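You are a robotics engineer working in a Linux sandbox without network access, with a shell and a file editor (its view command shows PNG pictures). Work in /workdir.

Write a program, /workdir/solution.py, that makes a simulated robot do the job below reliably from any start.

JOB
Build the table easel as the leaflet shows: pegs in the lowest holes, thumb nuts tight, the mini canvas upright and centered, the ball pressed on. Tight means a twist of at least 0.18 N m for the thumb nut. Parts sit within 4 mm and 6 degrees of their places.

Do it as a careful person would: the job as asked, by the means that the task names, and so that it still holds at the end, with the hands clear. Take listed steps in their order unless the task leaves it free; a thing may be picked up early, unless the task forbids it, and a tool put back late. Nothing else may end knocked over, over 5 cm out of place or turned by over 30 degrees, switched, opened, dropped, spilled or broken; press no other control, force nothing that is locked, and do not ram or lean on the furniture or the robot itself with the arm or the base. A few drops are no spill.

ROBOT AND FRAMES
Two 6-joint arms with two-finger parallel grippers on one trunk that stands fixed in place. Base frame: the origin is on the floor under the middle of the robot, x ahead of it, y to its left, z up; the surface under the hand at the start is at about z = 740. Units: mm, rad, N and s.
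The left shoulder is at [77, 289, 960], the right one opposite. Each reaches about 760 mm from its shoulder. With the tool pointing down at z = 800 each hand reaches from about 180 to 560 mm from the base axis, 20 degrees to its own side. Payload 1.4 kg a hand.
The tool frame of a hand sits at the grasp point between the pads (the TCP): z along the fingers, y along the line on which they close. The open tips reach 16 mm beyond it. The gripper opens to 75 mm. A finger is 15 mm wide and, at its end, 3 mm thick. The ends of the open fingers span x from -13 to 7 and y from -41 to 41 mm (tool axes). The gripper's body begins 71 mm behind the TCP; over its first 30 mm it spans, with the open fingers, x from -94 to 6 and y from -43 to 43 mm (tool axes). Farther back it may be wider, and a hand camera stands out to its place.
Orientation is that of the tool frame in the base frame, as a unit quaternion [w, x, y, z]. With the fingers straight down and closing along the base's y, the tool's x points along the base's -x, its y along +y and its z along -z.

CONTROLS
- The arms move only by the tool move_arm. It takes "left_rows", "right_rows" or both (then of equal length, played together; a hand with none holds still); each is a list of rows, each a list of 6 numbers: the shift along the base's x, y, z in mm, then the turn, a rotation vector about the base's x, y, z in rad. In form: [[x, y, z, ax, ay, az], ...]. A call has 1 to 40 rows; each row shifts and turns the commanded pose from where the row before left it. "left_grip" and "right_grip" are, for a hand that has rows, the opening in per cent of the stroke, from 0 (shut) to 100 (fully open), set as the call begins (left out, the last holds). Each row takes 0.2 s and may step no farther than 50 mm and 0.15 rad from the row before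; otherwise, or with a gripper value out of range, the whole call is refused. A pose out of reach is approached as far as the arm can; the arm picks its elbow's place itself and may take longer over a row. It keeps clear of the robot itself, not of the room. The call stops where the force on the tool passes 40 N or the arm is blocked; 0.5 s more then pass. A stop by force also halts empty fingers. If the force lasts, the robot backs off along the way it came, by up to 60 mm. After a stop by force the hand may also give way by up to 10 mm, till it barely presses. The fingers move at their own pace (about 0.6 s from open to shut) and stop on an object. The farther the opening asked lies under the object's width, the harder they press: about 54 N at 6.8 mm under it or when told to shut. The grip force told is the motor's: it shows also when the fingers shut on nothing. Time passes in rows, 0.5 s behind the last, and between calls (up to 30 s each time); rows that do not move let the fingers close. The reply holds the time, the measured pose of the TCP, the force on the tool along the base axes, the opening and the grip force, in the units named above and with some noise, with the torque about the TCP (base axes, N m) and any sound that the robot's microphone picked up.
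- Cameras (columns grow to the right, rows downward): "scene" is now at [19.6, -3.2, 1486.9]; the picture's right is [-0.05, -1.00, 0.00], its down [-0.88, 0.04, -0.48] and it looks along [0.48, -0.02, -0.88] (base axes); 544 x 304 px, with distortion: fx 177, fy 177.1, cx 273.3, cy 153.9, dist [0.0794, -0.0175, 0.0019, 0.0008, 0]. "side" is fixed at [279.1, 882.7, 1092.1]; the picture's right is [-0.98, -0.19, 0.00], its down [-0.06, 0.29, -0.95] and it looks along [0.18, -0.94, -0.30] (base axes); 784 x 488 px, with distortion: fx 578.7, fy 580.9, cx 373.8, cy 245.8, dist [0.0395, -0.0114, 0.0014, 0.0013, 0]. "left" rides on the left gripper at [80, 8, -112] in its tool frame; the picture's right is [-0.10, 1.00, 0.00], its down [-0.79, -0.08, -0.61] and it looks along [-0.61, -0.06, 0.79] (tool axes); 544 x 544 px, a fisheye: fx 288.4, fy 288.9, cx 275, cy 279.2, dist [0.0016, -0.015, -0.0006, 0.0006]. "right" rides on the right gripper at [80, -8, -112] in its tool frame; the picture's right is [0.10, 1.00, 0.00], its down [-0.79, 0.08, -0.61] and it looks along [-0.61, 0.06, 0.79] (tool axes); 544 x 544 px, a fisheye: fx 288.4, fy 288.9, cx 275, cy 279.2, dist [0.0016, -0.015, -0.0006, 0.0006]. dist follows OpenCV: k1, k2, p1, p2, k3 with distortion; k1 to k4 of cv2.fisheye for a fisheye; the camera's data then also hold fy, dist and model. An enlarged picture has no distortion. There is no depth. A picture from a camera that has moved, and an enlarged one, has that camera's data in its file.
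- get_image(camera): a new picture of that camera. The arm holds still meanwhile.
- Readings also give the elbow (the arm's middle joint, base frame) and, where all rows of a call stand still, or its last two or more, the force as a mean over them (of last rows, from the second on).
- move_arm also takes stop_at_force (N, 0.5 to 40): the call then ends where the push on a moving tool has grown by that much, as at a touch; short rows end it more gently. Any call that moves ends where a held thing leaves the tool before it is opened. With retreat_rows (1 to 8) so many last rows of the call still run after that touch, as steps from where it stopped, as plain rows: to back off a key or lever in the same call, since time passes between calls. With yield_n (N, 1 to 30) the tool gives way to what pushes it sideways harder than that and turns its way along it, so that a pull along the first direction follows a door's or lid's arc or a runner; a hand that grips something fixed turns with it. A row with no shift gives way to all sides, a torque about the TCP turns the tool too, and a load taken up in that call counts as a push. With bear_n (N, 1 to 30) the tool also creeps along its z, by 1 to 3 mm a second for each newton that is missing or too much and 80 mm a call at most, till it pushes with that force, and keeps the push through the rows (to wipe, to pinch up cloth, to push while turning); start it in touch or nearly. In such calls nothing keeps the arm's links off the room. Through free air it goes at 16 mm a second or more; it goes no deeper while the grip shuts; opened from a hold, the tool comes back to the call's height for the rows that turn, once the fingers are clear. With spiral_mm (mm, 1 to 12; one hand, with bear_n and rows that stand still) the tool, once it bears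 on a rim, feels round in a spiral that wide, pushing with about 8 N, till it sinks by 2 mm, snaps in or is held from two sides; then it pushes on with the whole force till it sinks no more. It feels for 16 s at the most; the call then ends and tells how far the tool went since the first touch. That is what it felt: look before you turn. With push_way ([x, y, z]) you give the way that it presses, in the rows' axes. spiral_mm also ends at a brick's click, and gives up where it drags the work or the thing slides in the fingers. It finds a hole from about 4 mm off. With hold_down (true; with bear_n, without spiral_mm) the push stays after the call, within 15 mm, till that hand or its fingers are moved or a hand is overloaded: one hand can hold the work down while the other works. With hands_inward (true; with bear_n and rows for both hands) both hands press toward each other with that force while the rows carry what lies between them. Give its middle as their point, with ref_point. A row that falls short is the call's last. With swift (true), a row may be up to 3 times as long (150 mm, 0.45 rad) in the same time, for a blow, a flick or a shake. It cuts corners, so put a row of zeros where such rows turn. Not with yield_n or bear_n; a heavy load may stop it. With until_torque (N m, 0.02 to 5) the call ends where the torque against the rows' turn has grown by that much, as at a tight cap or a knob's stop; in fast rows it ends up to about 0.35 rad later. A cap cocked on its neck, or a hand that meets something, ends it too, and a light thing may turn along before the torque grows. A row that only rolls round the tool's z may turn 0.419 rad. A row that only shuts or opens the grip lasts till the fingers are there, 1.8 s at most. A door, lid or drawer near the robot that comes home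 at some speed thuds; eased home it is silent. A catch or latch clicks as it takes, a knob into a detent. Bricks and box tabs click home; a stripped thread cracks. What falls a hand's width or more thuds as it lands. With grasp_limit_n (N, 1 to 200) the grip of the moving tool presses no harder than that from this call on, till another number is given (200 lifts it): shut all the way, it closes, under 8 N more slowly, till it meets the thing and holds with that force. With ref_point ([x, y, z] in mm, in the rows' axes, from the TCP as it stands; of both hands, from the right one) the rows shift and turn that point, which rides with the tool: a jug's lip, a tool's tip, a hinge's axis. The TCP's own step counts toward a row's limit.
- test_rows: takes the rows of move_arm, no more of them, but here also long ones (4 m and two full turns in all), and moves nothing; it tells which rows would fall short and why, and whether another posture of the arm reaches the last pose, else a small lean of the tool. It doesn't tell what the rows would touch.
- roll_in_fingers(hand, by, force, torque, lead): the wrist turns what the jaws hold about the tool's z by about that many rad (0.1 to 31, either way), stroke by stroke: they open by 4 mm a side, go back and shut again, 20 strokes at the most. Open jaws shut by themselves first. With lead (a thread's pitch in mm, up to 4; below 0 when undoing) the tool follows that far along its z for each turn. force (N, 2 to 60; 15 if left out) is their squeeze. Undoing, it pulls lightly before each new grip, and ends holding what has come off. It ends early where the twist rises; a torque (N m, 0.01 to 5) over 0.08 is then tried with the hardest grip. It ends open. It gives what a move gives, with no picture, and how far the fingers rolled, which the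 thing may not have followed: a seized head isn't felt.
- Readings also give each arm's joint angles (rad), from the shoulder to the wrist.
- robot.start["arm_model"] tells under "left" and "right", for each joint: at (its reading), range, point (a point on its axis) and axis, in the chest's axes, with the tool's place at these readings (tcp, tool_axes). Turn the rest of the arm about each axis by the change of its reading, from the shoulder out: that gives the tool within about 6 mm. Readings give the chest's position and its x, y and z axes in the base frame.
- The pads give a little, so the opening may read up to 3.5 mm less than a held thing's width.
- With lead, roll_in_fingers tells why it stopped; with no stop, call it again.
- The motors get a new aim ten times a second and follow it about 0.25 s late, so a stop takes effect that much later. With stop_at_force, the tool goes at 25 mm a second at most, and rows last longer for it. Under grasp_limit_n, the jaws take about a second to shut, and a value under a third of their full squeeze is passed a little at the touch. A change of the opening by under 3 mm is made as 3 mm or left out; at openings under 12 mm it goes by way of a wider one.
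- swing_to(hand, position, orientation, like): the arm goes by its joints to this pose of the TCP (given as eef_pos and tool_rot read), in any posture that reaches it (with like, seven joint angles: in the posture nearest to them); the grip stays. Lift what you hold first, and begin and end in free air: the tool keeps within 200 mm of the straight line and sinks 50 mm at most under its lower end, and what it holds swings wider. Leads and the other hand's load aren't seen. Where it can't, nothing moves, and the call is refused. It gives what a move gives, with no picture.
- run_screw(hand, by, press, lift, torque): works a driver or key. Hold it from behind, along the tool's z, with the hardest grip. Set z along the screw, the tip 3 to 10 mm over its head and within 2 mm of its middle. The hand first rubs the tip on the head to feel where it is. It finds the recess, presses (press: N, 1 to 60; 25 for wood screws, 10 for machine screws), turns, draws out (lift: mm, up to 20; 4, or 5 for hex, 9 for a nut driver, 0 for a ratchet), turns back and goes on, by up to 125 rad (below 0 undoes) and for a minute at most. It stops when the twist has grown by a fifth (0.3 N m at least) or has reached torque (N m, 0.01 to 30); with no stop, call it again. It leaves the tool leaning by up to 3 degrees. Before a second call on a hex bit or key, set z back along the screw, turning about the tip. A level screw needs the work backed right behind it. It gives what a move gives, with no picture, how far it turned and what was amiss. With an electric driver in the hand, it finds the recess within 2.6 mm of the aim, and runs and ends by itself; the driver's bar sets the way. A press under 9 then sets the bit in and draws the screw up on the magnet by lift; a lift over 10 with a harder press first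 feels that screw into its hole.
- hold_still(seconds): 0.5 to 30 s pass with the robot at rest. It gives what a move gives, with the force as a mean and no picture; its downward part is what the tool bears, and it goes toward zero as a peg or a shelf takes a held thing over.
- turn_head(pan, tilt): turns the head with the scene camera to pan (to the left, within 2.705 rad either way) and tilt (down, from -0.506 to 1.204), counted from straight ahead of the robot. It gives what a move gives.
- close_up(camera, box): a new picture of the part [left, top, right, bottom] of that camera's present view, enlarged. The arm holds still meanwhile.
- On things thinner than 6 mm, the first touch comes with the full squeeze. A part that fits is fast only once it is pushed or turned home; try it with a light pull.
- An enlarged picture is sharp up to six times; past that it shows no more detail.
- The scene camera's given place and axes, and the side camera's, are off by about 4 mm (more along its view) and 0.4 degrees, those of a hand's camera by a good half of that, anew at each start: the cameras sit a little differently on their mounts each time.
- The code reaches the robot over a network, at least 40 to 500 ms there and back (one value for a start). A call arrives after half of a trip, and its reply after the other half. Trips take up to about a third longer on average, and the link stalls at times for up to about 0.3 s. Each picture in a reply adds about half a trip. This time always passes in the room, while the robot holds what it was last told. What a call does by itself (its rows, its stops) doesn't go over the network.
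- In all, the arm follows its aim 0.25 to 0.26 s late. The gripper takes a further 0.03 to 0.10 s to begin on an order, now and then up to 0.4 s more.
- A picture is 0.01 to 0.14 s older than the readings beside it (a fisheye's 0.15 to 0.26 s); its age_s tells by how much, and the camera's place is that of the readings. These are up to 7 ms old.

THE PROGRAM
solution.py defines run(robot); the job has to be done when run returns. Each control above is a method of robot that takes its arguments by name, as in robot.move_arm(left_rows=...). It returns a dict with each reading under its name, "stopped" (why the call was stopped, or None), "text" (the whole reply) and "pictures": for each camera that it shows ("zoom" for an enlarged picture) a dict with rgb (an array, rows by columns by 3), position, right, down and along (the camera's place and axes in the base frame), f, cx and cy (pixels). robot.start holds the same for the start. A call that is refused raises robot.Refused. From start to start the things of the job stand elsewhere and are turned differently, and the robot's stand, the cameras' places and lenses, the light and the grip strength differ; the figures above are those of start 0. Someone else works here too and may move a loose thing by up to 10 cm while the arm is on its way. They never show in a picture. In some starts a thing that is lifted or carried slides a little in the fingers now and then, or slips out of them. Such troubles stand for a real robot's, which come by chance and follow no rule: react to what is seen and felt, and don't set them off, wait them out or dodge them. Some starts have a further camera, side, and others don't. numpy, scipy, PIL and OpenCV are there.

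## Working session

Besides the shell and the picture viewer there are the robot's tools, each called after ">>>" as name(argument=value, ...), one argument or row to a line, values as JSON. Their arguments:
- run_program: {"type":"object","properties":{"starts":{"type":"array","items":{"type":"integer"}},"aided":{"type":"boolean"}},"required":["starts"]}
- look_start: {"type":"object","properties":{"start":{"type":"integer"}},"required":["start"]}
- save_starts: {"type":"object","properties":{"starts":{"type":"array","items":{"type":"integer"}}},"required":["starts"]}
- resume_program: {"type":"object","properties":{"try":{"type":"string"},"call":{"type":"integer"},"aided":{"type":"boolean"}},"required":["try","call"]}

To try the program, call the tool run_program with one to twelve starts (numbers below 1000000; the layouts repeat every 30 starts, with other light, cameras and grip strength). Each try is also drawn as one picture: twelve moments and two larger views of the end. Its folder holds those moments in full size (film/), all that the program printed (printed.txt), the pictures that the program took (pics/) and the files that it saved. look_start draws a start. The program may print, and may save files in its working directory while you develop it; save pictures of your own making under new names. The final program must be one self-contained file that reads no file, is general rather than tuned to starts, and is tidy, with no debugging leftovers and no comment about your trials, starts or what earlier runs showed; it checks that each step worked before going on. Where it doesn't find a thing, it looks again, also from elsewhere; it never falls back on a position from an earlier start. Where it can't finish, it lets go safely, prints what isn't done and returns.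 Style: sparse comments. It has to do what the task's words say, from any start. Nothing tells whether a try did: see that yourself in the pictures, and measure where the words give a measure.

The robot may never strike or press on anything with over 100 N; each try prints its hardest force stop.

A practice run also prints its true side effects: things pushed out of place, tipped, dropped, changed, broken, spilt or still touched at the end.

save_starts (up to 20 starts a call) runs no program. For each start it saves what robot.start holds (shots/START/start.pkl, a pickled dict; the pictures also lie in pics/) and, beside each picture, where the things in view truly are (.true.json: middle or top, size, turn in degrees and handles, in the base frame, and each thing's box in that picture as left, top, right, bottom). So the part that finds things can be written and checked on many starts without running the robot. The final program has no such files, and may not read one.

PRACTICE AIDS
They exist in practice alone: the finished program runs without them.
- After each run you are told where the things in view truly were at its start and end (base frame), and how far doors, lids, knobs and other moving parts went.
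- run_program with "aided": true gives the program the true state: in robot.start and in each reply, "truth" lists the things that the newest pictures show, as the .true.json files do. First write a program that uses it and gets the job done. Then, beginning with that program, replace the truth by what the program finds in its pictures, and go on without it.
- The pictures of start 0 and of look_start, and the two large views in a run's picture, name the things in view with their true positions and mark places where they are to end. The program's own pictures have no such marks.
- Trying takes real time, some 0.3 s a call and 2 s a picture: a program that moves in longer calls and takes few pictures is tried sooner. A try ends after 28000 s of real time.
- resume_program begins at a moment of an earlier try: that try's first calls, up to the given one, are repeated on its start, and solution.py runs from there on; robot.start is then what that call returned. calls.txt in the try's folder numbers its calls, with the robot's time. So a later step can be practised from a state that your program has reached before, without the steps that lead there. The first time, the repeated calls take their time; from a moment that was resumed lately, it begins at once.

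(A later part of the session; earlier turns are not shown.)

```bash
cd /workdir; cat src/f_fit.py src/i_plot.py
```

```text
# ---------------------------------------------------------------- fitting shapes to pictures

class Node:
    """A frame hung on a parent. play (6 x k) spans its uncertain shift and turn about `pivot`, in its own axes."""

    def __init__(self, T, parent=None, shape=None, play=None, pivot=None):
        self.T, self.parent, self.shape = np.array(T, float), parent, shape
        self.loosen(play, pivot)

    def loosen(self, play=None, pivot=None):
        play = np.zeros(6) if play is None else np.asarray(play, float)
        if play.ndim == 1:
            play = np.diag(play * MM_DEG)[:, play > 0]
        self.play, self.pivot = play, np.zeros(3) if pivot is None else np.asarray(pivot, float)
        self.x = np.zeros(play.shape[1])
        return self

    def start_at(self, T):
        """Moves the node as near to the local pose T as its play allows."""
        D = inv(self.T) @ T
        d = np.r_[apply(D, self.pivot) - self.pivot, rotvec(D[:3, :3])]
        self.x = np.clip(np.linalg.lstsq(self.play / MM_DEG[:, None], d / MM_DEG, rcond=None)[0], -3, 3)

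    def local(self):
        if not self.x.size:
            return self.T
        d = self.play @ self.x
        R = rot(d[3:])
        return self.T @ pose(d[:3] + self.pivot - R @ self.pivot, R)

    def world(self):
        return self.local() if self.parent is None else self.parent.world() @ self.local()

    def ancestry(self):
        return [self] + ([] if self.parent is None else self.parent.ancestry())

    def put(self, T, parent=None, play=None):
        self.T, self.parent = np.array(T, float), parent
        return self.loosen(play, None if self.shape is None else self.shape.centre)


def first_hit(bodies, C, rays):
    """What rays from the camera C meet first: distance, normal (camera axes) and tint."""
    dist, normal, tint = np.full(len(rays), np.inf), np.zeros((len(rays), 3)), np.full(len(rays), GREY)
    for body in bodies:
        M = inv(body.world()) @ C
        own = rays @ M[:3, :3].T
        to = body.shape.centre - M[:3, 3]
        k = np.flatnonzero(to @ to - np.maximum(own @ to, 0) ** 2 < body.shape.radius ** 2)
        if k.size:
            d, n, t = body.shape.cast(M[:3, 3], own[k])
            closer = d < dist[k]
            k = k[closer]
            dist[k], normal[k], tint[k] = d[closer], n[closer] @ M[:3, :3], t[closer]
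    return dist, normal, tint


class Trace:
    """Points on the visible edges of one body in one view, and the picture's edges near each of them."""

    def __init__(self, view, body, bodies, reach, most=420):
        self.view, self.body, self.hung_on = view, body, body.ancestry() + view.node.ancestry()
        shape, C = body.shape, view.node.world()
        M = inv(C) @ body.world()
        a, b = shape.verts[shape.edges[:, 0]], shape.verts[shape.edges[:, 1]]
        to_eye = inv(M)[:3, 3] - (a + b) / 2
        to_eye /= norm(to_eye, axis=1, keepdims=True)
        facing = np.einsum("ijk,ik->ij", shape.sides, to_eye)
        fronts = (facing > 0).sum(1)
        live = np.where(shape.kinds == RIM, facing[:, 0] > 0.15, np.where(shape.kinds == SHARP, fronts > 0, fronts == 1))
        e = np.flatnonzero(live)
        steps = np.maximum(1, (norm(b[e] - a[e], axis=1) / 0.5).astype(int))
        part = (np.arange(steps.sum()) - np.repeat(np.cumsum(steps) - steps, steps) + 0.5) / np.repeat(steps, steps)
        e, steps = np.repeat(e, steps), np.repeat(steps, steps)
        P = a[e] + (b[e] - a[e]) * part[:, None]
        Pc = apply(M, P)
        uv = view.pixels(Pc)
        along = view.pixels(apply(M, P + (b[e] - a[e]) / steps[:, None])) - uv
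        length = norm(along, axis=1)
        ok = (Pc[:, 2] > 0.35 * norm(Pc, axis=1)) & (uv > 4).all(1) & (uv < (view.w - 5, view.h - 5)).all(1)
        run = np.cumsum(length * ok)
        self.pace = max(2.5, run[-1] / most) if run.size else 2.5
        k = np.flatnonzero(np.diff(np.floor(run / self.pace), prepend=0) > 0)
        e, P, Pc, uv, part = e[k], P[k], Pc[k], uv[k], part[k]
        along = along[k] / length[k, None]
        across = along[:, ::-1] * (-1, 1)

        depth = norm(Pc, axis=1)
        rays = np.vstack([Pc / depth[:, None], view.rays(uv - 1.2 * across), view.rays(uv + 1.2 * across)])
        dist, normal, tint = (v.reshape(3, len(P), *v.shape[1:]) for v in first_hit(bodies, C, rays))
        rim = shape.kinds[e] == RIM
        self.colour = CHROMA[tint[2]] - CHROMA[tint[1]]
        self.shade = (tint[1] == BLACK) * 1.0 - (tint[2] == BLACK)
        inward = view.pixels(apply(M, P + 0.1 * shape.sides[e, 1])) - uv
        self.shade[rim] = -np.sign((inward * across).sum(1))[rim]
        self.colour[rim] = 0
        crease = (normal[1] * normal[2]).sum(1) < 0.85
        step = np.abs(np.minimum(dist[1], 1e4) - np.minimum(dist[2], 1e4)) > 6 + 8 * depth / view.f[0]
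        self.worth = np.where(rim | (tint[1] != tint[2]), 1.0, np.where(crease, 0.6, 0.3 * step))
        clear = (dist[0] > depth - 0.8) & (np.minimum(dist[1], dist[2]) > depth - 3 - 10 * depth / view.f[0])
        k = np.flatnonzero(clear & (self.worth > 0))
        self.edge, self.part, self.P, self.uv, self.across = e[k], part[k], P[k], uv[k], across[k]
        self.colour, self.shade, self.worth = self.colour[k], self.shade[k], self.worth[k]
        self.scale, self.curved = view.f[0] / depth[k], shape.kinds[e[k]] == ROUND
        self.at, self.score = np.zeros((len(k), 5)), np.zeros((len(k), 5))
        if k.size:
            self._search(along[k], reach)

    def _search(self, along, reach):
        s = np.arange(-2 * int(reach + 4), 2 * int(reach + 4) + 1) * 0.5
        path = self.uv[:, None] + s[None, :, None] * self.across[:, None]
        rgb = sum(cv2.remap(self.view.smooth, (path + t * along[:, None]).astype(np.float32), None, cv2.INTER_LINEAR,
                            borderMode=cv2.BORDER_REPLICATE) for t in (-1.3, 0, 1.3)) / 3
        slope = norm(ndimage.gaussian_filter1d(rgb, 1.5, axis=1, order=1), axis=2)
        total = rgb.sum(2) + 24
        chroma = np.stack([rgb[..., 0] - rgb[..., 2], rgb[..., 0] - rgb[..., 1]], -1) / total[..., None]
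        d_light = np.log(np.roll(total, -3, 1) / np.roll(total, 3, 1))
        d_chroma = np.roll(chroma, -4, 1) - np.roll(chroma, 4, 1)
        size = (self.colour ** 2).sum(1)[:, None]
        match = (d_chroma * self.colour[:, None]).sum(2) / np.maximum(size, 1e-6)
        plain = np.where(self.shade[:, None] == 0, np.abs(d_light) / 0.2, d_light * self.shade[:, None] / 0.3)
        plain = np.clip(plain, 0, 1)
        score = np.where(size > 0.02, np.clip(2.0 * match, 0, 1) * 0.85 + 0.15 * plain * (match > -0.1), 0.8 * plain)
        score = np.maximum(score, 0.75 * plain * self.curved[:, None])
        left, right = np.roll(slope, 1, 1), np.roll(slope, -1, 1)
        peak = (slope > left) & (slope >= right) & (slope > 0.7) & (np.abs(s) <= reach)
        score = score * peak * np.sqrt(slope / ndimage.maximum_filter1d(slope + 1e-6, 9, axis=1))
        best = np.argsort(-score * (1 - 0.3 * np.abs(s) / reach), axis=1)[:, :5]
        fine = s + 0.25 * (left - right) / np.minimum(left - 2 * slope + right, -1e-6)
        self.at, self.score = np.take_along_axis(fine, best, 1), np.take_along_axis(score, best, 1)

    def tally(self, longest=np.inf):
        """How much of the edges, up to some length, was found and how much was expected."""
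        ends = self.body.shape.verts[self.body.shape.edges[self.edge]]
        w = self.worth ** 2 * self.pace * (norm(ends[:, 0] - ends[:, 1], axis=1) < longest)
        return np.array([w @ np.minimum(self.hit / 0.6, 1), w.sum()])

    def offsets(self):
        M = inv(self.view.node.world()) @ self.body.world()
        return ((self.view.pixels(apply(M, self.P)) - self.uv) * self.across).sum(1)


class Fit:
    """Moves the loose nodes until the targets' edges lie on the edges in the views."""

    def __init__(self, views, targets, others=(), reach=6.0, rounds=3):
        bodies = list(targets) + [b for b in others if b not in targets]
        chained = [n for b in list(targets) + [v.node for v in views] for n in b.ancestry()]
        self.nodes = [n for n in dict.fromkeys(chained) if n.x.size]
        self.cuts = np.cumsum([0] + [n.x.size for n in self.nodes])
        self.cov = np.eye(self.cuts[-1])
        for i in range(rounds):
            self.traces = []
            for v in views:
                for b in targets:
                    far = norm(apply(b.world(), b.shape.centre) - v.node.world()[:3, 3])
                    span = float(np.clip(reach * 0.35 ** i * v.f[0] / far, 3, 60))
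                    t = Trace(v, b, bodies, span)
                    t.span = span
                    if len(t.P):
                        self.traces.append(t)
            if self.traces:
                self._solve(i == 0)

    def _put(self, x):
        for n, a, b in zip(self.nodes, self.cuts, self.cuts[1:]):
            n.x = x[a:b].copy()

    def _solve(self, wide):
        def stack(f):
            return np.concatenate([f(t) for t in self.traces])

        x0 = np.concatenate([np.zeros(0)] + [n.x for n in self.nodes])
        at, score, worth = stack(lambda t: t.at), stack(lambda t: t.score), stack(lambda t: t.worth)
        span = stack(lambda t: np.full(len(t.P), t.span))
        floor = stack(lambda t: np.maximum(0.6, 0.14 * t.scale))
        weight = worth * stack(lambda t: np.minimum(1.0, t.pace / t.scale / 3) * 0.5)
        J = np.zeros((len(at), len(x0)))
        for node, first in zip(self.nodes, self.cuts):
            for i in range(node.x.size):
                node.x[i] += 1e-3
                J[:, first + i] = stack(lambda t: t.offsets() * 1e3 if node in t.hung_on else np.zeros(len(t.P)))
                node.x[i] -= 1e-3

        def agreement(d, sigma):
            r = at - (J @ d)[:, None]
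            return r, score * np.exp(-0.5 * (r / sigma[:, None]) ** 2)

        def settle(d, spreads):
            H = np.eye(len(x0))
            for spread in spreads:
                sigma = np.maximum(span * spread, floor)
                r, p = agreement(d, sigma)
                p = p / (p.sum(1, keepdims=True) + 0.15) * (weight / sigma ** 2)[:, None]
                H = (J.T * p.sum(1)) @ J + np.eye(len(x0))
                d = d + np.linalg.solve(H, J.T @ (p * r).sum(1) - x0 - d)
            merit = 2 * weight @ agreement(d, 1.5 * floor)[1].max(1, initial=0) - 0.5 * (x0 + d) @ (x0 + d)
            return merit, d, H

        tries = [settle(np.zeros(len(x0)), np.geomspace(top, 0.02, 14)) for top in (0.6, 0.3, 0.12)]
        if wide and len(x0):
            rng = np.random.default_rng(0)
            seeds = rng.normal(size=(200, len(x0))) * rng.uniform(0.3, 1.5, (200, 1))
            seeds /= np.maximum(1, np.sqrt(((seeds @ J.T / span) ** 2).mean(1)) / 0.6)[:, None]
            rank = [weight @ agreement(d, np.maximum(0.15 * span, floor))[1].max(1) for d in seeds]
            tries += [settle(seeds[i], np.geomspace(0.2, 0.02, 12)) for i in np.argsort(rank)[-8:]]
        _, d, H = max(tries, key=lambda t: t[0])
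        self._put(x0 + d)
        self.cov = np.linalg.inv(H)
        hit, i = agreement(d, 1.8 * floor)[1].max(1, initial=0), 0
        for t in self.traces:
            t.hit, i = hit[i:i + len(t.P)], i + len(t.P)

    def tally(self, body, longest=np.inf):
        return sum((t.tally(longest) for t in self.traces if t.body is body), np.zeros(2))

    def quality(self, body, longest=np.inf):
        found, expected = self.tally(body, longest)
        return found / (expected + 8)

    def support(self, body):
        """The share of a body's edges that were found in the view that agrees least."""
        return min((np.divide(*t.tally() + 15) for t in self.traces if t.body is body), default=0)

    def likeness(self, body):
        """A quality that gives holes and ends more say, to tell a part from its mirror image."""
        return self.quality(body) + 0.5 * self.quality(body, 26)

    def own_cov(self, node):
        a = self.cuts[self.nodes.index(node)]
        return self.cov[a:a + node.x.size, a:a + node.x.size]

    def keep(self, node):
        """Makes the fitted pose, and what is left of its uncertainty, the node's new starting point."""
        play = node.play @ np.linalg.cholesky(self.own_cov(node))
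        node.T = node.local()
        node.loosen(play, node.pivot)


# ---------------------------------------------------------------- finding things on the table

CELL, CORNER = 1.5, np.array([120.0, -620.0])
GROUND = np.dstack(np.meshgrid(CORNER[0] + CELL * np.arange(560), CORNER[1] + CELL * np.arange(940), TABLE,
                               indexing="ij")).astype(np.float32)
HUES = {WOOD: (8, 28), BRASS: (8, 29), BROWN: (28, 39), RED: (39, 62), BLUE: (-178, -145)}
KIT = dict(base=1, ledge=1, rail=1, clamp=1, upright=2, mast=1, nut=2, ball=1, peg=2, block=1, canvas=1)

# The turns in which each part can rest on the table, the usual one first.
AS_IS, OVER, ON_BACK, ON_FRONT = (turn(EX, a * DEG) for a in (0, 180, -90, 90))
ON_SIDE = turn(EY, 90 * DEG)
RESTS = dict(upright=[ON_BACK, ON_SIDE], peg=[ON_BACK, AS_IS], ledge=[AS_IS, OVER, ON_BACK, ON_FRONT],
             rail=[AS_IS, ON_BACK], nut=[AS_IS, OVER, ON_BACK], mast=[ON_BACK, ON_SIDE], canvas=[AS_IS, ON_BACK, ON_FRONT],
             clamp=[AS_IS, OVER, ON_BACK, ON_FRONT, ON_SIDE, OVER @ ON_SIDE])


def on_table(kind, T):
    shape = SHAPES[kind]
    return moved(T, (*-apply(T, shape.centre)[:2], TABLE - apply(T, shape.verts)[:, 2].min()))


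def resting(kind):
    return [shift(z=TABLE)] if kind == "base" else [on_table(kind, R) for R in RESTS.get(kind, [AS_IS])]


def grown(mask, cells):
    return cv2.dilate(mask.astype(np.uint8), cv2.getStructuringElement(cv2.MORPH_ELLIPSE, (2 * cells + 1,) * 2)) > 0


def closed(mask, cells):
    return ~grown(~grown(mask, cells), cells)


class Plot:
    """Pictures from one camera position, laid flat on the table and sorted by colour."""

    def __init__(self, views):
        self.views, self.eye = views, views[0].node.world()[:3, 3]
        rgb, self.unknown = np.zeros(GROUND.shape, np.float32), np.ones(GROUND.shape[:2], bool)
        for view in views:
            own = apply(inv(view.node.world()), GROUND.reshape(-1, 3)).reshape(GROUND.shape)
            uv = view.pixels(own).astype(np.float32)
            inside = ((uv > 0) & (uv < (view.w - 1, view.h - 1))).all(2) & (own[..., 2] > 0.3 * norm(own, axis=2))
            rgb[inside] = cv2.remap(view.smooth, uv, None, cv2.INTER_LINEAR)[inside]
            self.unknown &= ~inside
        middle = ~self.unknown & (np.abs(GROUND[..., 0] - 470) < 160) & (np.abs(GROUND[..., 1] - 100) < 500)
        dull = rgb[middle & (np.ptp(rgb, axis=2) < 0.25 * rgb.max(2)) & (rgb.max(2) > 50)]
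        rgb = cv2.GaussianBlur(rgb, (3, 3), 0.6) / (np.median(dull, 0) if len(dull) else 120)
        a, b = ((rgb[..., 0] - rgb[..., k]) / (rgb.sum(2) + 0.2) for k in (2, 1))
        vivid, hue, light = np.hypot(a, b), np.arctan2(b, a) / DEG, rgb.mean(2)
        self.tinted = {t: (vivid > 0.11) & (hue > low) & (hue < high) for t, (low, high) in HUES.items()}
        self.tinted[WHITE] = (vivid < 0.11) & (light > 1.33)
        self.tinted[BLACK] = light < 0.33
        self.grey = (vivid < 0.045) & (light > 0.78) & (light < 1.25)

    def cells(self, points):
        """Where points show on the plot, as column and row."""
        scale = (self.eye[2] - TABLE) / np.maximum(self.eye[2] - points[..., 2:], 20)
        return ((self.eye[:2] + (points[..., :2] - self.eye[:2]) * scale - CORNER) / CELL)[..., ::-1]

    def outline(self, hulls, T, size=GROUND.shape[:2], origin=0, step=1):
        mask = np.zeros(size, np.uint8)
        for hull in hulls:
            corners = ((self.cells(apply(T, hull)) - origin) / step * 8).round().astype(np.int32)
            cv2.fillConvexPoly(mask, cv2.convexHull(corners), 1, shift=3)
        return mask > 0

    def cover(self, body, margin=2):
        self.unknown |= grown(self.outline(body.shape.hulls, body.world()), margin)

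    def table_limits(self):
        """The x of the table's near edge, and the y of its right and left edges."""
        def run_end(share, start, way):
            bare = np.r_[share[start::way], 0] > 0.12
            return start + way * bare.argmin()

        near = run_end(self.grey[:, 180:720].mean(1), 230, -1)
        across = self.grey[near + 6:near + 260].mean(0)
        return CORNER[0] + CELL * near, *(CORNER[1] + CELL * run_end(across, 420, way) for way in (-1, 1))

    def leaflet(self):
        """A wedge behind the lower edge of the large white sheet."""
        _, labels, stats, _ = cv2.connectedComponentsWithStats(closed(self.tinted[WHITE] & ~self.unknown, 2).astype(np.uint8))
        if len(stats) < 2 or stats[1:, 4].max() < 2500:
            return None
        hull = cv2.convexHull(np.argwhere(labels == 1 + stats[1:, 4].argmax()).astype(np.int32))
        corners = CORNER + CELL * cv2.approxPolyDP(hull, 6, True)[:, 0]
        a, b = max(zip(corners, np.roll(corners, 1, 0)), key=lambda e: abs(e[0][1] - e[1][1]) - 0.8 * (e[0][0] + e[1][0]))
        along = unit(np.r_[b - a, 0])
        back = np.cross(along, EZ) * np.sign(along[1])
        ends = [np.r_[p, TABLE] + along * k for p, k in ((a, -12), (b, 12))]
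        return Node(np.eye(4), shape=Shape(WHITE).solid([p + back * d + EZ * z for p in ends
                                                         for d, z in ((-3, 0), (135, 275), (230, 0))]).done())

    def matches(self, hulls, rest, patch):
        """Poses in which the hulls' outline agrees with the patch, with scores of up to 1, the best first."""
        patch = closed(patch & ~self.unknown, 2)
        points = np.vstack(hulls)
        centre = (points.min(0) + points.max(0)) / 2
        radius, height = norm(points - centre, axis=1).max(), apply(rest, centre)[2]
        rest = moved(rest, -apply(rest, centre) * (1, 1, 0))
        step, found = 2 if radius > 60 else 1, []
        layers = [np.where(self.unknown, 0, np.where(patch, 1, np.where(self.tinted[BLACK], 0.3, -1))), patch]
        layers = [cv2.blur(m.astype(np.float32), (step, step))[::step, ::step] for m in layers]
        area = self.outline(hulls, shift(450) @ rest).sum()
        _, _, stats, middles = cv2.connectedComponentsWithStats(patch.astype(np.uint8))
        blobs = np.flatnonzero(stats[1:, 4] > 0.3 * area) + 1
        for i in sorted(blobs, key=lambda i: abs(math.log(stats[i, 4] / area)))[:5]:
            xy = self.eye[:2] + (CORNER + CELL * middles[i, ::-1] - self.eye[:2]) * (self.eye[2] - height) / (
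                self.eye[2] - TABLE)
            for yaw in np.linspace(0, 2 * math.pi, int(np.clip(radius / 4, 6, 30)) * 4, endpoint=False):
                found.append(self._slide(hulls, shift(*xy) @ turn(EZ, yaw) @ rest, height, layers, stats[i], step))
            if max(score for score, _ in found) > 0.8:
                break
        return sorted(found, key=lambda f: -f[0])

    def _slide(self, hulls, T, height, layers, stats, step):
        """Slides one outline over one blob."""
        spread = self.cells(apply(T, np.vstack(hulls))) / step
        origin = np.floor(spread.min(0)) - 4
        size = np.minimum(np.ceil(spread.max(0)) + 5 - origin, 500).astype(int)
        body = self.outline(hulls, T, size[::-1], origin * step, step)
        ring = grown(body, 4 // step + 1) & ~grown(body, 1)
        spare = np.maximum(size - stats[2:4] // step, 0) + 3
        low, span = stats[:2] // step - spare, stats[2:4] // step + 2 * spare
        window = np.float32([[1, 0, -low[0]], [0, 1, -low[1]]])
        inside, around = (cv2.matchTemplate(cv2.warpAffine(layer, window, tuple(span)), np.float32(m), cv2.TM_CCORR) / max(1, m.sum())
                          for layer, m in zip(layers, (body, ring)))
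        _, score, _, at = cv2.minMaxLoc(inside - 0.8 * around)
        d = (low + at - origin)[::-1] * step * CELL * (self.eye[2] - height) / (self.eye[2] - TABLE)
        return score, moved(T, (*d, 0))

    def find(self, kind, others):
        """The best likeness of a part among the patches that nothing explains yet, checked against the edges."""
        shape, tried = SHAPES[kind], []
        hulls = [h for h, tint in zip(shape.hulls, shape.tints) if tint == shape.tint]
        patch = self.tinted[shape.tint] | (self.tinted[BLUE] | self.tinted[BLACK]) * (kind == "canvas")
        for i, rest in enumerate(resting(kind)):
            found, poses = self.matches(hulls, rest, patch), []
            for score, T in found:
                if score > max(0.35, found[0][0] - 0.15) and len(poses) < 4 and not any(alike(kind, T, P) for P in poses):
                    poses.append(T)
                    thing = new_thing(kind, T, 3, 350 / shape.radius)
                    Fit(self.views, [thing], others, 9, 1)
                    fit = Fit(self.views, [thing], others, 4, 2)
                    log("   try", kind, i, round(score, 2), T[:2, 3], round(yaw_of(T) / DEG), round(fit.likeness(thing), 2))
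                    if fit.quality(thing) > 0.5:
                        tried.append((fit.likeness(thing) + score / 2 + 0.06 * (i == 0), thing))
        if tried:
            return new_thing(kind, max(tried, key=lambda t: t[0])[1].world(), 4, 0.7)
        return None

    def share(self, body, mask):
        """How much of the body's outline is in the mask."""
        return mask[self.outline(body.shape.hulls, body.world())].mean()


def alike(kind, A, B):
    """Whether two poses of a part differ by little, or only by a turn that leaves it the same."""
    if norm(apply(A, SHAPES[kind].centre) - apply(B, SHAPES[kind].centre)) > 12:
        return False
    same = (A[:3, :3] * B[:3, :3]).sum(0)
    same[0] = abs(same[0]) if kind in ("rail", "block", "upright", "mast") else same[0]
    return same[2] > 0.85 and (kind in ("peg", "nut", "ball") or same[0] > 0.85)
```

```bash
cd /workdir; cat src/k_handle.py src/m_site.py
```

```text
# ---------------------------------------------------------------- taking and putting down

NEVER = 1e3
HOVER = 50.0


def strain(value, ample, least):
    """A cost that grows as a margin shrinks from ample to least."""
    return np.where(value < least, NEVER, 4 * (np.maximum(0, ample - value) / (ample - least)) ** 2)


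def skew_of(coming, shut):
    return np.arccos(np.clip((coming[..., :3, 1] * shut[..., :3, 1]).sum(-1), -1, 1))


def opening(coming, shut, width):
    return np.minimum(75.0, width + 15 + 8 * np.round(5 * skew_of(coming, shut)))


def holds(arm):
    return abs(arm.gap + 1 - arm.held.width) < 3.5


class Plan:
    def __init__(self, cost, arm, coming, shut, width, goal):
        self.cost, self.arm, self.coming, self.shut, self.width, self.goal = cost, arm, coming, shut, width, goal
        self.gap = float(opening(coming, shut, width))


class Handler(Surveyor):
    def reach_cost(self, arm, T):
        """The cost of runs of tool poses (last axis but two) for the arm's joints."""
        q, room = arm.joints(T)
        jump = np.abs(np.diff(q, axis=-2)).max((-1, -2)) > 0.9
        return strain(room.min(-1), 0.25, 0.03) + NEVER * jump

    def room_cost(self, arm, T, gaps, bodies, least=1):
        """The cost of runs of tool poses for what they pass close to."""
        cost = np.zeros(len(T))
        for gap in np.unique(gaps):
            runs = T[gaps == gap]
            flat = runs.reshape(-1, 4, 4)
            clear = np.minimum(hand_gaps(flat, gap, bodies + [PLATFORM], 5),
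                               Space(arm, None, bodies, gap).limbs(arm.joints(flat)[0]) + 4)
            cost[gaps == gap] = strain(clear.reshape(len(runs), -1).min(1), 7, least)
        return cost

    def approach(self, T):
        """Tool poses on the way down to grips T."""
        away = -0.6 * T[..., :3, 2] + 0.4 * EZ
        return np.stack([moved(T, away * s) for s in (0, 20, HOVER)], -3)

    def pick_costs(self, arm, thing, coming, gaps, cost, bodies=None):
        """What grips cost for taking a part; those that can't beat the best found count as impossible."""
        T, found = thing.world(), np.full(len(cost), NEVER)
        runs = self.approach(T @ coming)
        cost = cost + self.reach_cost(arm, runs)
        for failed in self.failed_grips:
            d = gap_between(failed, runs[:, 0])
            cost += 5 * ((norm(d[:, :3], axis=1) < 25) & (norm(d[:, 3:], axis=1) < 0.4))
        bodies = [t for t in bodies or self.things if t is not thing] + self.fixtures
        order = np.argsort(cost)[:(cost < NEVER).sum()]
        for k in np.split(order, range(120, len(order), 120)):
            if not k.size or found.min() < cost[k[0]] + 1:
                break
            found[k] = cost[k] + self.room_cost(arm, runs[k], gaps[k], bodies)
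            wide = gaps[k].min() if thing.kind == "base" else 75
            found[k] += strain(hand_gaps(runs[k, 0], wide, [Node(T, shape=thing.shape)], NEVER), 4, 0)
            for step, beyond in ((1, 20), (2, HOVER)):
                sight_line = np.linspace(arm.lens.T[:3, 3], beyond * EZ, 16)
                found[k] += 7 * (cloud_gaps(sight_line, np.zeros(16), runs[k, step], bodies + [PLATFORM]) < 2)
        return found

    def taking_cost(self, thing, bodies=None):
        coming, shut, width, dislike = grips_for(thing, True)
        return min(self.pick_costs(arm, thing, coming, opening(coming, shut, width), dislike, bodies).min()
                   for arm in self.arms)

    def spots(self, thing, T=None):
        """Free places on the table and how cramped they are, with the part lying as it does now or as at T."""
        T = thing.world() if T is None else T
        T = moved(T, -apply(T, thing.shape.centre) * (1, 1, 0))
        bodies = [t for t in self.things if t is not thing] + self.fixtures + self.reserved
        spots, clear = np.zeros((0, 4, 4)), np.zeros(0)
        for _ in range(12):
            places = self.rng.uniform((self.edge + 30, -450, 0), (600, 560, 2 * math.pi), (600, 3))
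            more = np.array([shift(x, y) @ turn(EZ, a) @ T for x, y, a in places])
            covered = apply(more, CLOUDS[thing.kind][::4])
            border = np.minimum(covered[..., :2].min(1) - (self.edge, self.ends[0]), self.ends[1] - covered[..., 1:2].max(1))
            more = more[border.min(1) > (70 if thing.kind in ("peg", "ball") else 10)]
            gaps = part_gaps(thing.kind, more, bodies, table=False)
            spots, clear = np.concatenate([spots, more[gaps > 10]]), np.r_[clear, gaps[gaps > 10]]
            if len(spots) > 200:
                break
        if not len(spots):
            raise Trouble(f"there is no room to put the {thing.kind} down")
        return spots, strain(clear, FAR, 10) / 2

    def look_at(self, arm, thing, reach, either_way=False):
        """Finds a lying part exactly; with either_way it may also lie end for end."""
        T, centre = thing.world(), middle(thing)
        view = arm.snap(centre + (thing.shape.radius + reach + 8) * OCTAHEDRON)
        rivals = [T, shift(*centre) @ turn(EZ, math.pi) @ shift(*-centre) @ T][:1 + either_way]
        likeness = []
        for rival in rivals + [None]:
            if rival is None:
                best = int(np.argmax(likeness))
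                if best == len(rivals) - 1:
                    break
            arm.loosen()
            start = rivals[best] if rival is None else rival
            thing.put(start, play=lying_play(start, reach / 3, reach * 15 / thing.shape.radius + 1))
            self.fit(arm, [view], [thing], reach, 2)
            fit = self.fit(arm, [view], [thing], 4, 2)
            likeness.append(fit.likeness(thing) + 0.02 * (rival is T))
        log("look", thing.kind, round(fit.quality(thing), 2), np.round(likeness, 2), thing.play @ thing.x / MM_DEG, arm.tool.play @ arm.tool.x / MM_DEG)
        if fit.quality(thing) < 0.55:
            show(fit, [view])
            thing.put(T).doubted = True
            raise Trouble(f"the {thing.kind} isn't where it was")
        fit.keep(thing)
        arm.learn(fit)
        if best:
            raise Trouble(f"the {thing.kind} lies the other way round")

    def find_hold(self, arm):
        """Finds how the part sits in the fingers, and tells whether it could be made out."""
        thing, before = arm.held, arm.held.local()
        if arm.gap < 2:
            raise Trouble(f"the {thing.kind} has slipped from the fingers")
        if holds(arm):
            view = arm.snap(apply(arm.T, (10, 0, 10) + min(thing.shape.radius + 25, 110) * OCTAHEDRON))
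            arm.tool.loosen()
            for slip in (2, 7, 16):
                self.hold(arm, before, slip)
                self.fit(arm, [view], [thing], 3 * slip, 2)
                fit = self.fit(arm, [view], [thing], 3, 2)
                log("hold", thing.kind, round(fit.quality(thing), 2), thing.play @ thing.x / MM_DEG, arm.gap)
                if fit.quality(thing) > 0.72 - 0.012 * slip:
                    fit.keep(thing)
                    return True
            show(fit, [view])
            thing.put(before, arm.tool)
        return False

    def check_hold(self, arm):
        if not self.find_hold(arm):
            raise Trouble(f"the {arm.held.kind} isn't in the fingers as it should be")

    def hold(self, arm, seen, slip=2.0, lengthwise=0.0):
        """Hangs the held part on the tool near where it was seen: it may slide between the pads but hardly tip."""
        thing, pad = arm.held, shift(z=PAD)
        slid = gap_between(pad, seen @ thing.grip @ pad) * (1, 0, 1, 0, 1, 0)
        shut = thing.grip @ pad @ inv(stepped(pad, slid))
        play = np.kron(np.eye(2), shut[:3, :3]) * (slip, 0.4, slip, 1.2, 1.5 * slip, 1.2) * MM_DEG
        play = np.c_[play, lengthwise * np.eye(6)[0]]
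        thing.put(inv(shut), arm.tool).loosen(play, apply(shut, (0, 0, PAD))).start_at(seen)

    def pick(self, thing, plan):
        arm = plan.arm
        self.park(self.other(arm))
        self.failed_grips.append(thing.world() @ plan.coming)
        self.go(arm, arm.joints(self.approach(thing.world() @ plan.coming)[-1])[0], plan.gap)
        self.look_at(arm, thing, 14, thing.kind in ("mast", "upright", "ledge", "clamp", "peg"))
        arm.slide(self.approach(thing.world() @ plan.coming)[1], trust=0.4)
        self.look_at(arm, thing, 5)
        arm.slide(thing.world() @ plan.coming, 6, stop_at_force=14)
        log("at grip", gap_between(thing.world() @ plan.coming, arm.T) / MM_DEG, arm.stopped, arm.force)
        if norm(gap_between(thing.world() @ plan.coming, arm.T)[:3]) > 7:
            raise Trouble(f"the fingers don't get down to the {thing.kind}")
        thing.taken_from = thing.world()
        if thing.kind == "canvas":
            self.unrack(thing, plan)
        else:
            self.close_on(thing, plan)
            arm.slide(moved(arm.T, 22 * EZ), 8)
        if self.find_hold(arm):
            self.failed_grips.pop()

    def close_on(self, thing, plan):
        arm = plan.arm
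        arm.set_gap(0)
        log("shut", arm.gap, plan.width, arm.force)
        if abs(arm.gap + 1 - plan.width) > 3.5:
            arm.set_gap(plan.gap)
            raise Trouble(f"the fingers missed the {thing.kind}")
        arm.held, thing.grip, thing.width = thing.put(inv(plan.shut), arm.tool), plan.shut, plan.width

    def unrack(self, thing, plan):
        """Tips the canvas flat between the pads, and draws it near enough to lift it straight out of its holder."""
        def first_in_reach(poses, rise):
            runs = np.array([[P @ shift(z=z) @ plan.shut for z in (0, rise)] for P in poses])
            return poses[np.minimum(arm.joints(runs)[1].min(1), 0.1).argmax()]

        arm, T, far = plan.arm, thing.world(), np.sign(plan.coming[1, 2].round(2))
        holder, edge = self.of_kind("holder")[0], shift(0, -35 * far, -6)
        tipped = first_in_reach([T @ edge @ turn(EX, far * a * DEG) @ inv(edge) for a in range(30)], 0)
        drawn = first_in_reach([T @ shift(y=-far * s) for s in range(0, 160, 4)], 42)
        log("UNRACK", far, gap_between(T, tipped) / MM_DEG, gap_between(T, drawn)[:3])
        arm.slide(tipped @ plan.shut, 6)
        self.close_on(thing, plan)
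        if self.holder_home is None:
            self.holder_home = holder.world()
        holder.put(drawn @ inv(T) @ holder.world())
        for step in (shift(0, -6 * far, 2), shift(z=2), shift(z=42)):
            arm.slide(drawn @ step @ plan.shut, 6, trust=0)

    def lane(self):
        """The strip of table over which the canvas may have to be drawn."""
        T = self.of_kind("holder")[0].world()
        y = min(apply(inv(T), [arm.links(arm.q)[0][0] for arm in self.arms]), key=norm)[1]
        return Node(T, shape=Shape(GREY).box((-118, 118), (0, np.sign(y) * max(45, abs(y) - 475)), (0, 60)).done())

    def restore_holder(self):
        """Pushes the canvas holder back to where it stood, with the tips of the open fingers."""
        holder, home = self.of_kind("holder")[0], self.holder_home
        for _ in range(3):
            d = gap_between(holder.world(), home)
            log("HOLDER", d / MM_DEG)
            if norm(d[:2]) < 22 and abs(d[5]) < 15 * DEG:
                return
            way = np.sign(d[:3] @ home[:3, 1]) * EY
            tips = np.array([frame(-41 * way + 14 * EZ, rot(np.cross(way, EZ) * a * DEG) @ -EZ, k * EX) @ shift(z=-16)
                             for a in (20, 30, 40, 48) for k in (-1, 1)])
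            above = shift(*(40 * EZ - 15 * way))
            runs = np.stack([T @ tips for T in (holder.world() @ above, *line(holder.world() @ shift(*-12 * way), home, 3))], 1)
            bodies = [t for t in self.things if t is not holder] + self.fixtures
            costs = [self.reach_cost(arm, runs) + self.room_cost(arm, runs, np.full(len(runs), 70), bodies)
                     + strain(hand_gaps(runs[:, 1], 70, [holder]), 14, 3) for arm in self.arms]
            a, g = np.unravel_index(np.argmin(costs), np.shape(costs))
            arm = self.arms[a]
            if costs[a][g] >= NEVER:
                break
            self.park(self.other(arm))
            self.go(arm, arm.joints(runs[g, 0])[0], 70)
            self.look_at(arm, holder, 25)
            arm.slide(holder.world() @ shift(*-12 * way) @ tips[g], 8)
            arm.slide(home @ tips[g], 6, stop_at_force=18)
            holder.put(arm.T @ inv(tips[g]) @ shift(*-way * 2))
            holder.put(shift(*holder.T[:2, 3], TABLE) @ turn(EZ, yaw_of(holder.T)))
            arm.slide(holder.world() @ above @ tips[g], 8)
            self.look_at(arm, holder, 15)
        raise Trouble("the canvas holder isn't back in its place")

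    def withdraw(self, arm):
        """Backs the hand out in a straight line, as far as it takes to have room."""
        space, steps, best = self.space(arm), np.arange(0, 161, 8.0), (-NEVER, None)
        ways = [-arm.T[:3, 2], EZ, EZ - arm.T[:3, 2], *(self.rng.normal(size=(24, 3)) - arm.T[:3, 2])]
        for i, way in enumerate(map(unit, ways)):
            if i > 2 and best[0] > 12:
                break
            run = np.array([moved(arm.T, way * s) for s in steps])
            q, room = arm.joints(run)
            clear = space.gaps(q)
            fine = np.cumprod((room > 0.02) & (clear > min(2, clear[0] - 1))).astype(bool)
            merit = np.where(fine, np.minimum(clear, 22) - steps / 40 + np.minimum(steps, 32) / 8, -NEVER)
            best = max(best, (merit.max(), run[merit.argmax()]), key=lambda b: b[0])
        if best[1] is not None:
            arm.slide(best[1], 8)

    def let_go(self, arm, parent=None):
        """Takes the strain off the arm, and opens in two steps so that nothing is sent rolling."""
        thing, T, width = arm.held, arm.held.world(), arm.gap
        arm.slide(arm.T, rest=0, trust=0)
        for more in (5, 13):
            arm.set_gap(min(75, width + more))
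        arm.held = None
        return thing.put(T if parent is None else inv(parent.world()) @ T, parent)

    def mistrust(self, thing):
        thing.fallen = True
        self.dropped.add(thing.kind)

    def put_down(self, arm, T):
        thing = arm.held
        self.go(arm, arm.joints(moved(T, 25 * EZ) @ inv(thing.local()))[0])
        if self.find_hold(arm):
            arm.slide(moved(T, 6 * EZ) @ inv(thing.local()), rest=0, trust=0.4)
        else:
            self.mistrust(thing)
        arm.slide(moved(T, -1 * EZ) @ inv(thing.local()), 3, stop_at_force=12, trust=0)
        log("put", arm.stopped, arm.force, gap_between(T, thing.world()) / MM_DEG)
        self.let_go(arm).put(T, play=lying_play(T, 3, 3))
        self.withdraw(arm)

    def transfer_plan(self, thing, spots, spot_costs):
        """The best grip that takes a part from where it lies to one of the spots."""
        grips = grips_for(thing, True)
        usable = clears_table(spots[0] @ grips[1]) & (np.abs((spots[0] @ grips[1])[:, 2, 1]) < 0.31)
        if not usable.any():
            return None
        coming, shut, width, dislike = (values[usable] for values in grips)
        bodies, plans = [t for t in self.things if t is not thing] + self.fixtures, []
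        for arm in self.arms:
            runs = self.approach(spots[:, None] @ shut)
            there = self.reach_cost(arm, runs) + spot_costs[:, None]
            here = self.pick_costs(arm, thing, coming, opening(coming, shut, width), dislike + there.min(0)) - there.min(0)
            total = here + there
            s, g = np.unravel_index(np.argsort(total, axis=None)[:150], total.shape)
            s, g = s[total[s, g] < NEVER / 2], g[total[s, g] < NEVER / 2]
            cost = total[s, g] + self.room_cost(arm, runs[s, g], np.minimum(75, width[g] + 13), bodies)
            plans += [Plan(c, arm, coming[j], shut[j], width[j], spots[i]) for c, i, j in zip(cost, s, g) if c < NEVER]
        return min(plans, key=lambda p: p.cost, default=None)

    def seat_costs(self, arm, seat, thing, shut, width, beam, least=1):
        """For each grip, the cost of the best of the seat's poses, and that pose."""
        runs, grip, which = seat.runs(shut, width)
        cost = self.reach_cost(arm, beam @ runs)
        k = cost < NEVER
        bodies = [t for t in self.things if t is not thing] + self.fixtures
        cost[k] += self.room_cost(arm, beam @ runs[k], np.minimum(75, width[grip[k]] + 10), bodies, least)
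        return cost[which].min(1), seat.poses[cost[which].argmin(1)]


# ---------------------------------------------------------------- choosing where the easel is built

STAGING = 2.0
YARD = Shape(GREY).box((-125, 125), (-107, 107), (0, 60)).done()


def built_before(seat, T):
    """Stand-ins for the easel on a base at T as it is when the seat's turn comes."""
    return [Node(T, shape=SHAPES["base"])] + [Node(T @ BEAM @ s.poses[0], shape=SHAPES[s.kind])
                                              for s in SEATS[:SEATS.index(seat)]]


class Planner(Fastener):
    def menu(self, seat):
        """Runs of tool poses (base's axes) that seat a part clear of the easel, their openings, and costs by arm."""
        thing, on_table = self.of_kind(seat.kind)[-seat.side], shift(0, 0, TABLE)
        coming, shut, width, dislike = grips_for(thing, seat.kind == "canvas")
        taking = np.array([self.pick_costs(a, thing, coming, opening(coming, shut, width), dislike) for a in self.arms])
        if seat.kind != "canvas":
            taking = np.minimum(taking, dislike + STAGING)
        runs, grip, which = seat.runs(shut, width)
        runs, gaps, cost = BEAM @ runs, np.minimum(75, width[grip] + 10), np.full((2, len(runs)), NEVER)
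        for row, values in zip(cost, taking):
            np.minimum.at(row, which, values[:, None] + 0 * which)
        keep = np.flatnonzero((cost.min(0) < NEVER) & (runs[:, 0, 2, 2] < 0.3))
        keep = keep[np.argsort(cost.min(0)[keep] + self.rng.uniform(0, 2, len(keep)))[:600]]
        for gap in np.unique(gaps[keep]):
            k = keep[gaps[keep] == gap]
            clear = hand_gaps((on_table @ runs[k]).reshape(-1, 4, 4), gap, built_before(seat, on_table), 5)
            cost[:, k] += strain(clear.reshape(len(k), -1).min(1), 7, 1)
        keep = keep[cost.min(0)[keep] < NEVER][:220]
        return runs[keep], gaps[keep], cost[:, keep]

    def movables(self):
        return [t for t in self.things if t.kind in GRIPS and t.kind not in ("base", "canvas") and t.parent is None]

    def clear(self, area):
        for thing in self.movables():
            if part_gaps(thing.kind, thing.world()[None], [area], False)[0] < 0:
                self.clear_away(thing)

    def hemmed_in(self, thing):
        """Whether the easel, once it has grown, would keep the hands from a part."""
        seat = [s for s in SEATS if s.kind == thing.kind][-1]
        later = self.taking_cost(thing, [t for t in self.things if t.kind != "base"] + built_before(seat, self.site))
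        return later > 8 and later > self.taking_cost(thing) + 4

    def sites(self):
        """Poses of the base from which every part can be seated, and their costs."""
        grid = [(x, y, a) for x in np.arange(self.edge + 100, 560, 20) for y in np.arange(-200, 241, 25)
                for a in np.arange(24) * 15 * DEG]
        T = np.array([shift(x, y, TABLE) @ turn(EZ, a) for x, y, a in grid] + [self.base().world()])
        T = T[apply(T, CLOUDS["base"])[..., 0].min(1) > self.edge + 3]
        fixed = [t for t in self.things if t.kind in ("holder", "block", "canvas")] + self.fixtures
        cost = strain(part_gaps("base", T, fixed + [self.lane()], False), 40, 10)
        for thing in self.movables():
            own = apply(np.linalg.inv(T), apply(thing.world(), CLOUDS[thing.kind][::3]))
            cost += 1.2 * (np.abs(own[..., :2]) < YARD.high[:2]).all(2).any(1)
        menus = {seat: self.menu(seat) for seat in SEATS}
        for seat in sorted(SEATS, key=lambda s: len(menus[s][0])):
            T, cost = T[cost < NEVER], cost[cost < NEVER]
            runs, _, extra = menus[seat]
            for k in batches(len(T), 100):
                ends = T[k, None, None] @ runs[:, [0, -1]]
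                cost[k] += np.min([self.reach_cost(a, ends) + e for a, e in zip(self.arms, extra)], (0, 2), initial=NEVER)
        best = np.argsort(cost)[:40]
        T, cost = T[best], cost[best]
        for i in np.flatnonzero(cost < NEVER):
            for seat, (runs, gaps, extra) in menus.items():
                free, hindered = [], []
                for arm, e in zip(self.arms, extra):
                    plain = self.reach_cost(arm, T[i] @ runs) + e
                    k = np.argsort(plain)[:12]
                    poses = (T[i] @ runs[k]).reshape(-1, 4, 4)
                    limbs = Space(arm, None, built_before(seat, T[i]) + fixed, 0).limbs(arm.joints(poses)[0]) + 4
                    clear = np.minimum(limbs, hand_gaps(poses, gaps[k].max(), fixed + [PLATFORM], NEVER))
                    free.append(plain.min())
                    hindered.append((plain[k] + strain(clear.reshape(len(k), -1).min(1), 20, 4)).min())
                cost[i] += min(hindered) - min(free)
        return T[cost < NEVER], cost[cost < NEVER]

    def carry(self, thing, plan):
        if plan is None:
            raise Trouble(f"the {thing.kind} can't be moved")
        self.pick(thing, plan)
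        self.put_down(plan.arm, plan.goal)

    def clear_away(self, thing):
        spots, crowding = self.spots(thing)
        near = norm(apply(spots, [thing.shape.centre])[:, 0, :2] - self.site[:2, 3], axis=1)
        cost = crowding + np.maximum(0, 260 - near) / 50
        best = np.argsort(cost)[:60]
        self.carry(thing, self.transfer_plan(thing, spots[best], cost[best]))

    def make_site(self):
        """Clears the place chosen for the easel and sets the base down there."""
        base = self.base()
        if self.site is None:
            T, cost = self.sites()
            if not len(T):
                raise Trouble("there is no place to build the easel")
            self.site = T[np.argmin(cost - 1.5 * np.isclose(T, base.world()).all((1, 2)))]
            self.reserved = [Node(self.site, shape=YARD), self.lane()]
            log("SITE", self.site[:3, 3], yaw_of(self.site) / DEG, cost.min())
        self.clear(self.reserved[0])
        for thing in self.movables():
            if self.hemmed_in(thing):
                log("HEMMED", thing.kind)
                self.clear_away(thing)
        for _ in range(4):
            d = gap_between(base.world(), self.site)
            if norm(d[:2]) < 14 and abs(d[5]) < 6 * DEG:
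                return
            plan = self.transfer_plan(base, self.site[None], np.zeros(1))
            log("BASE", plan and (plan.arm.hand, plan.cost))
            if plan is None or plan.cost > 12:
                spots = np.array([moved(self.site @ turn(EZ, a * 20 * DEG), (x, y, 0)) for a in range(18)
                                  for x in (0, 40) for y in (-60, 0, 60)])
                spots = spots[apply(spots, CLOUDS["base"])[..., 0].min(1) > self.edge]
                cost = strain(part_gaps("base", spots, [t for t in self.things if t is not base], False), 25, 8)
                halfway = self.transfer_plan(base, spots, cost + np.abs(gap_between(spots, self.site)[:, 5]))
                log("HALFWAY", halfway and (halfway.arm.hand, halfway.cost))
                plan = halfway if plan is None or halfway and halfway.cost + 5 < plan.cost else plan
            self.carry(base, plan)
            self.look_at(plan.arm, base, 10)
        raise Trouble("the base can't be brought to its place")
```

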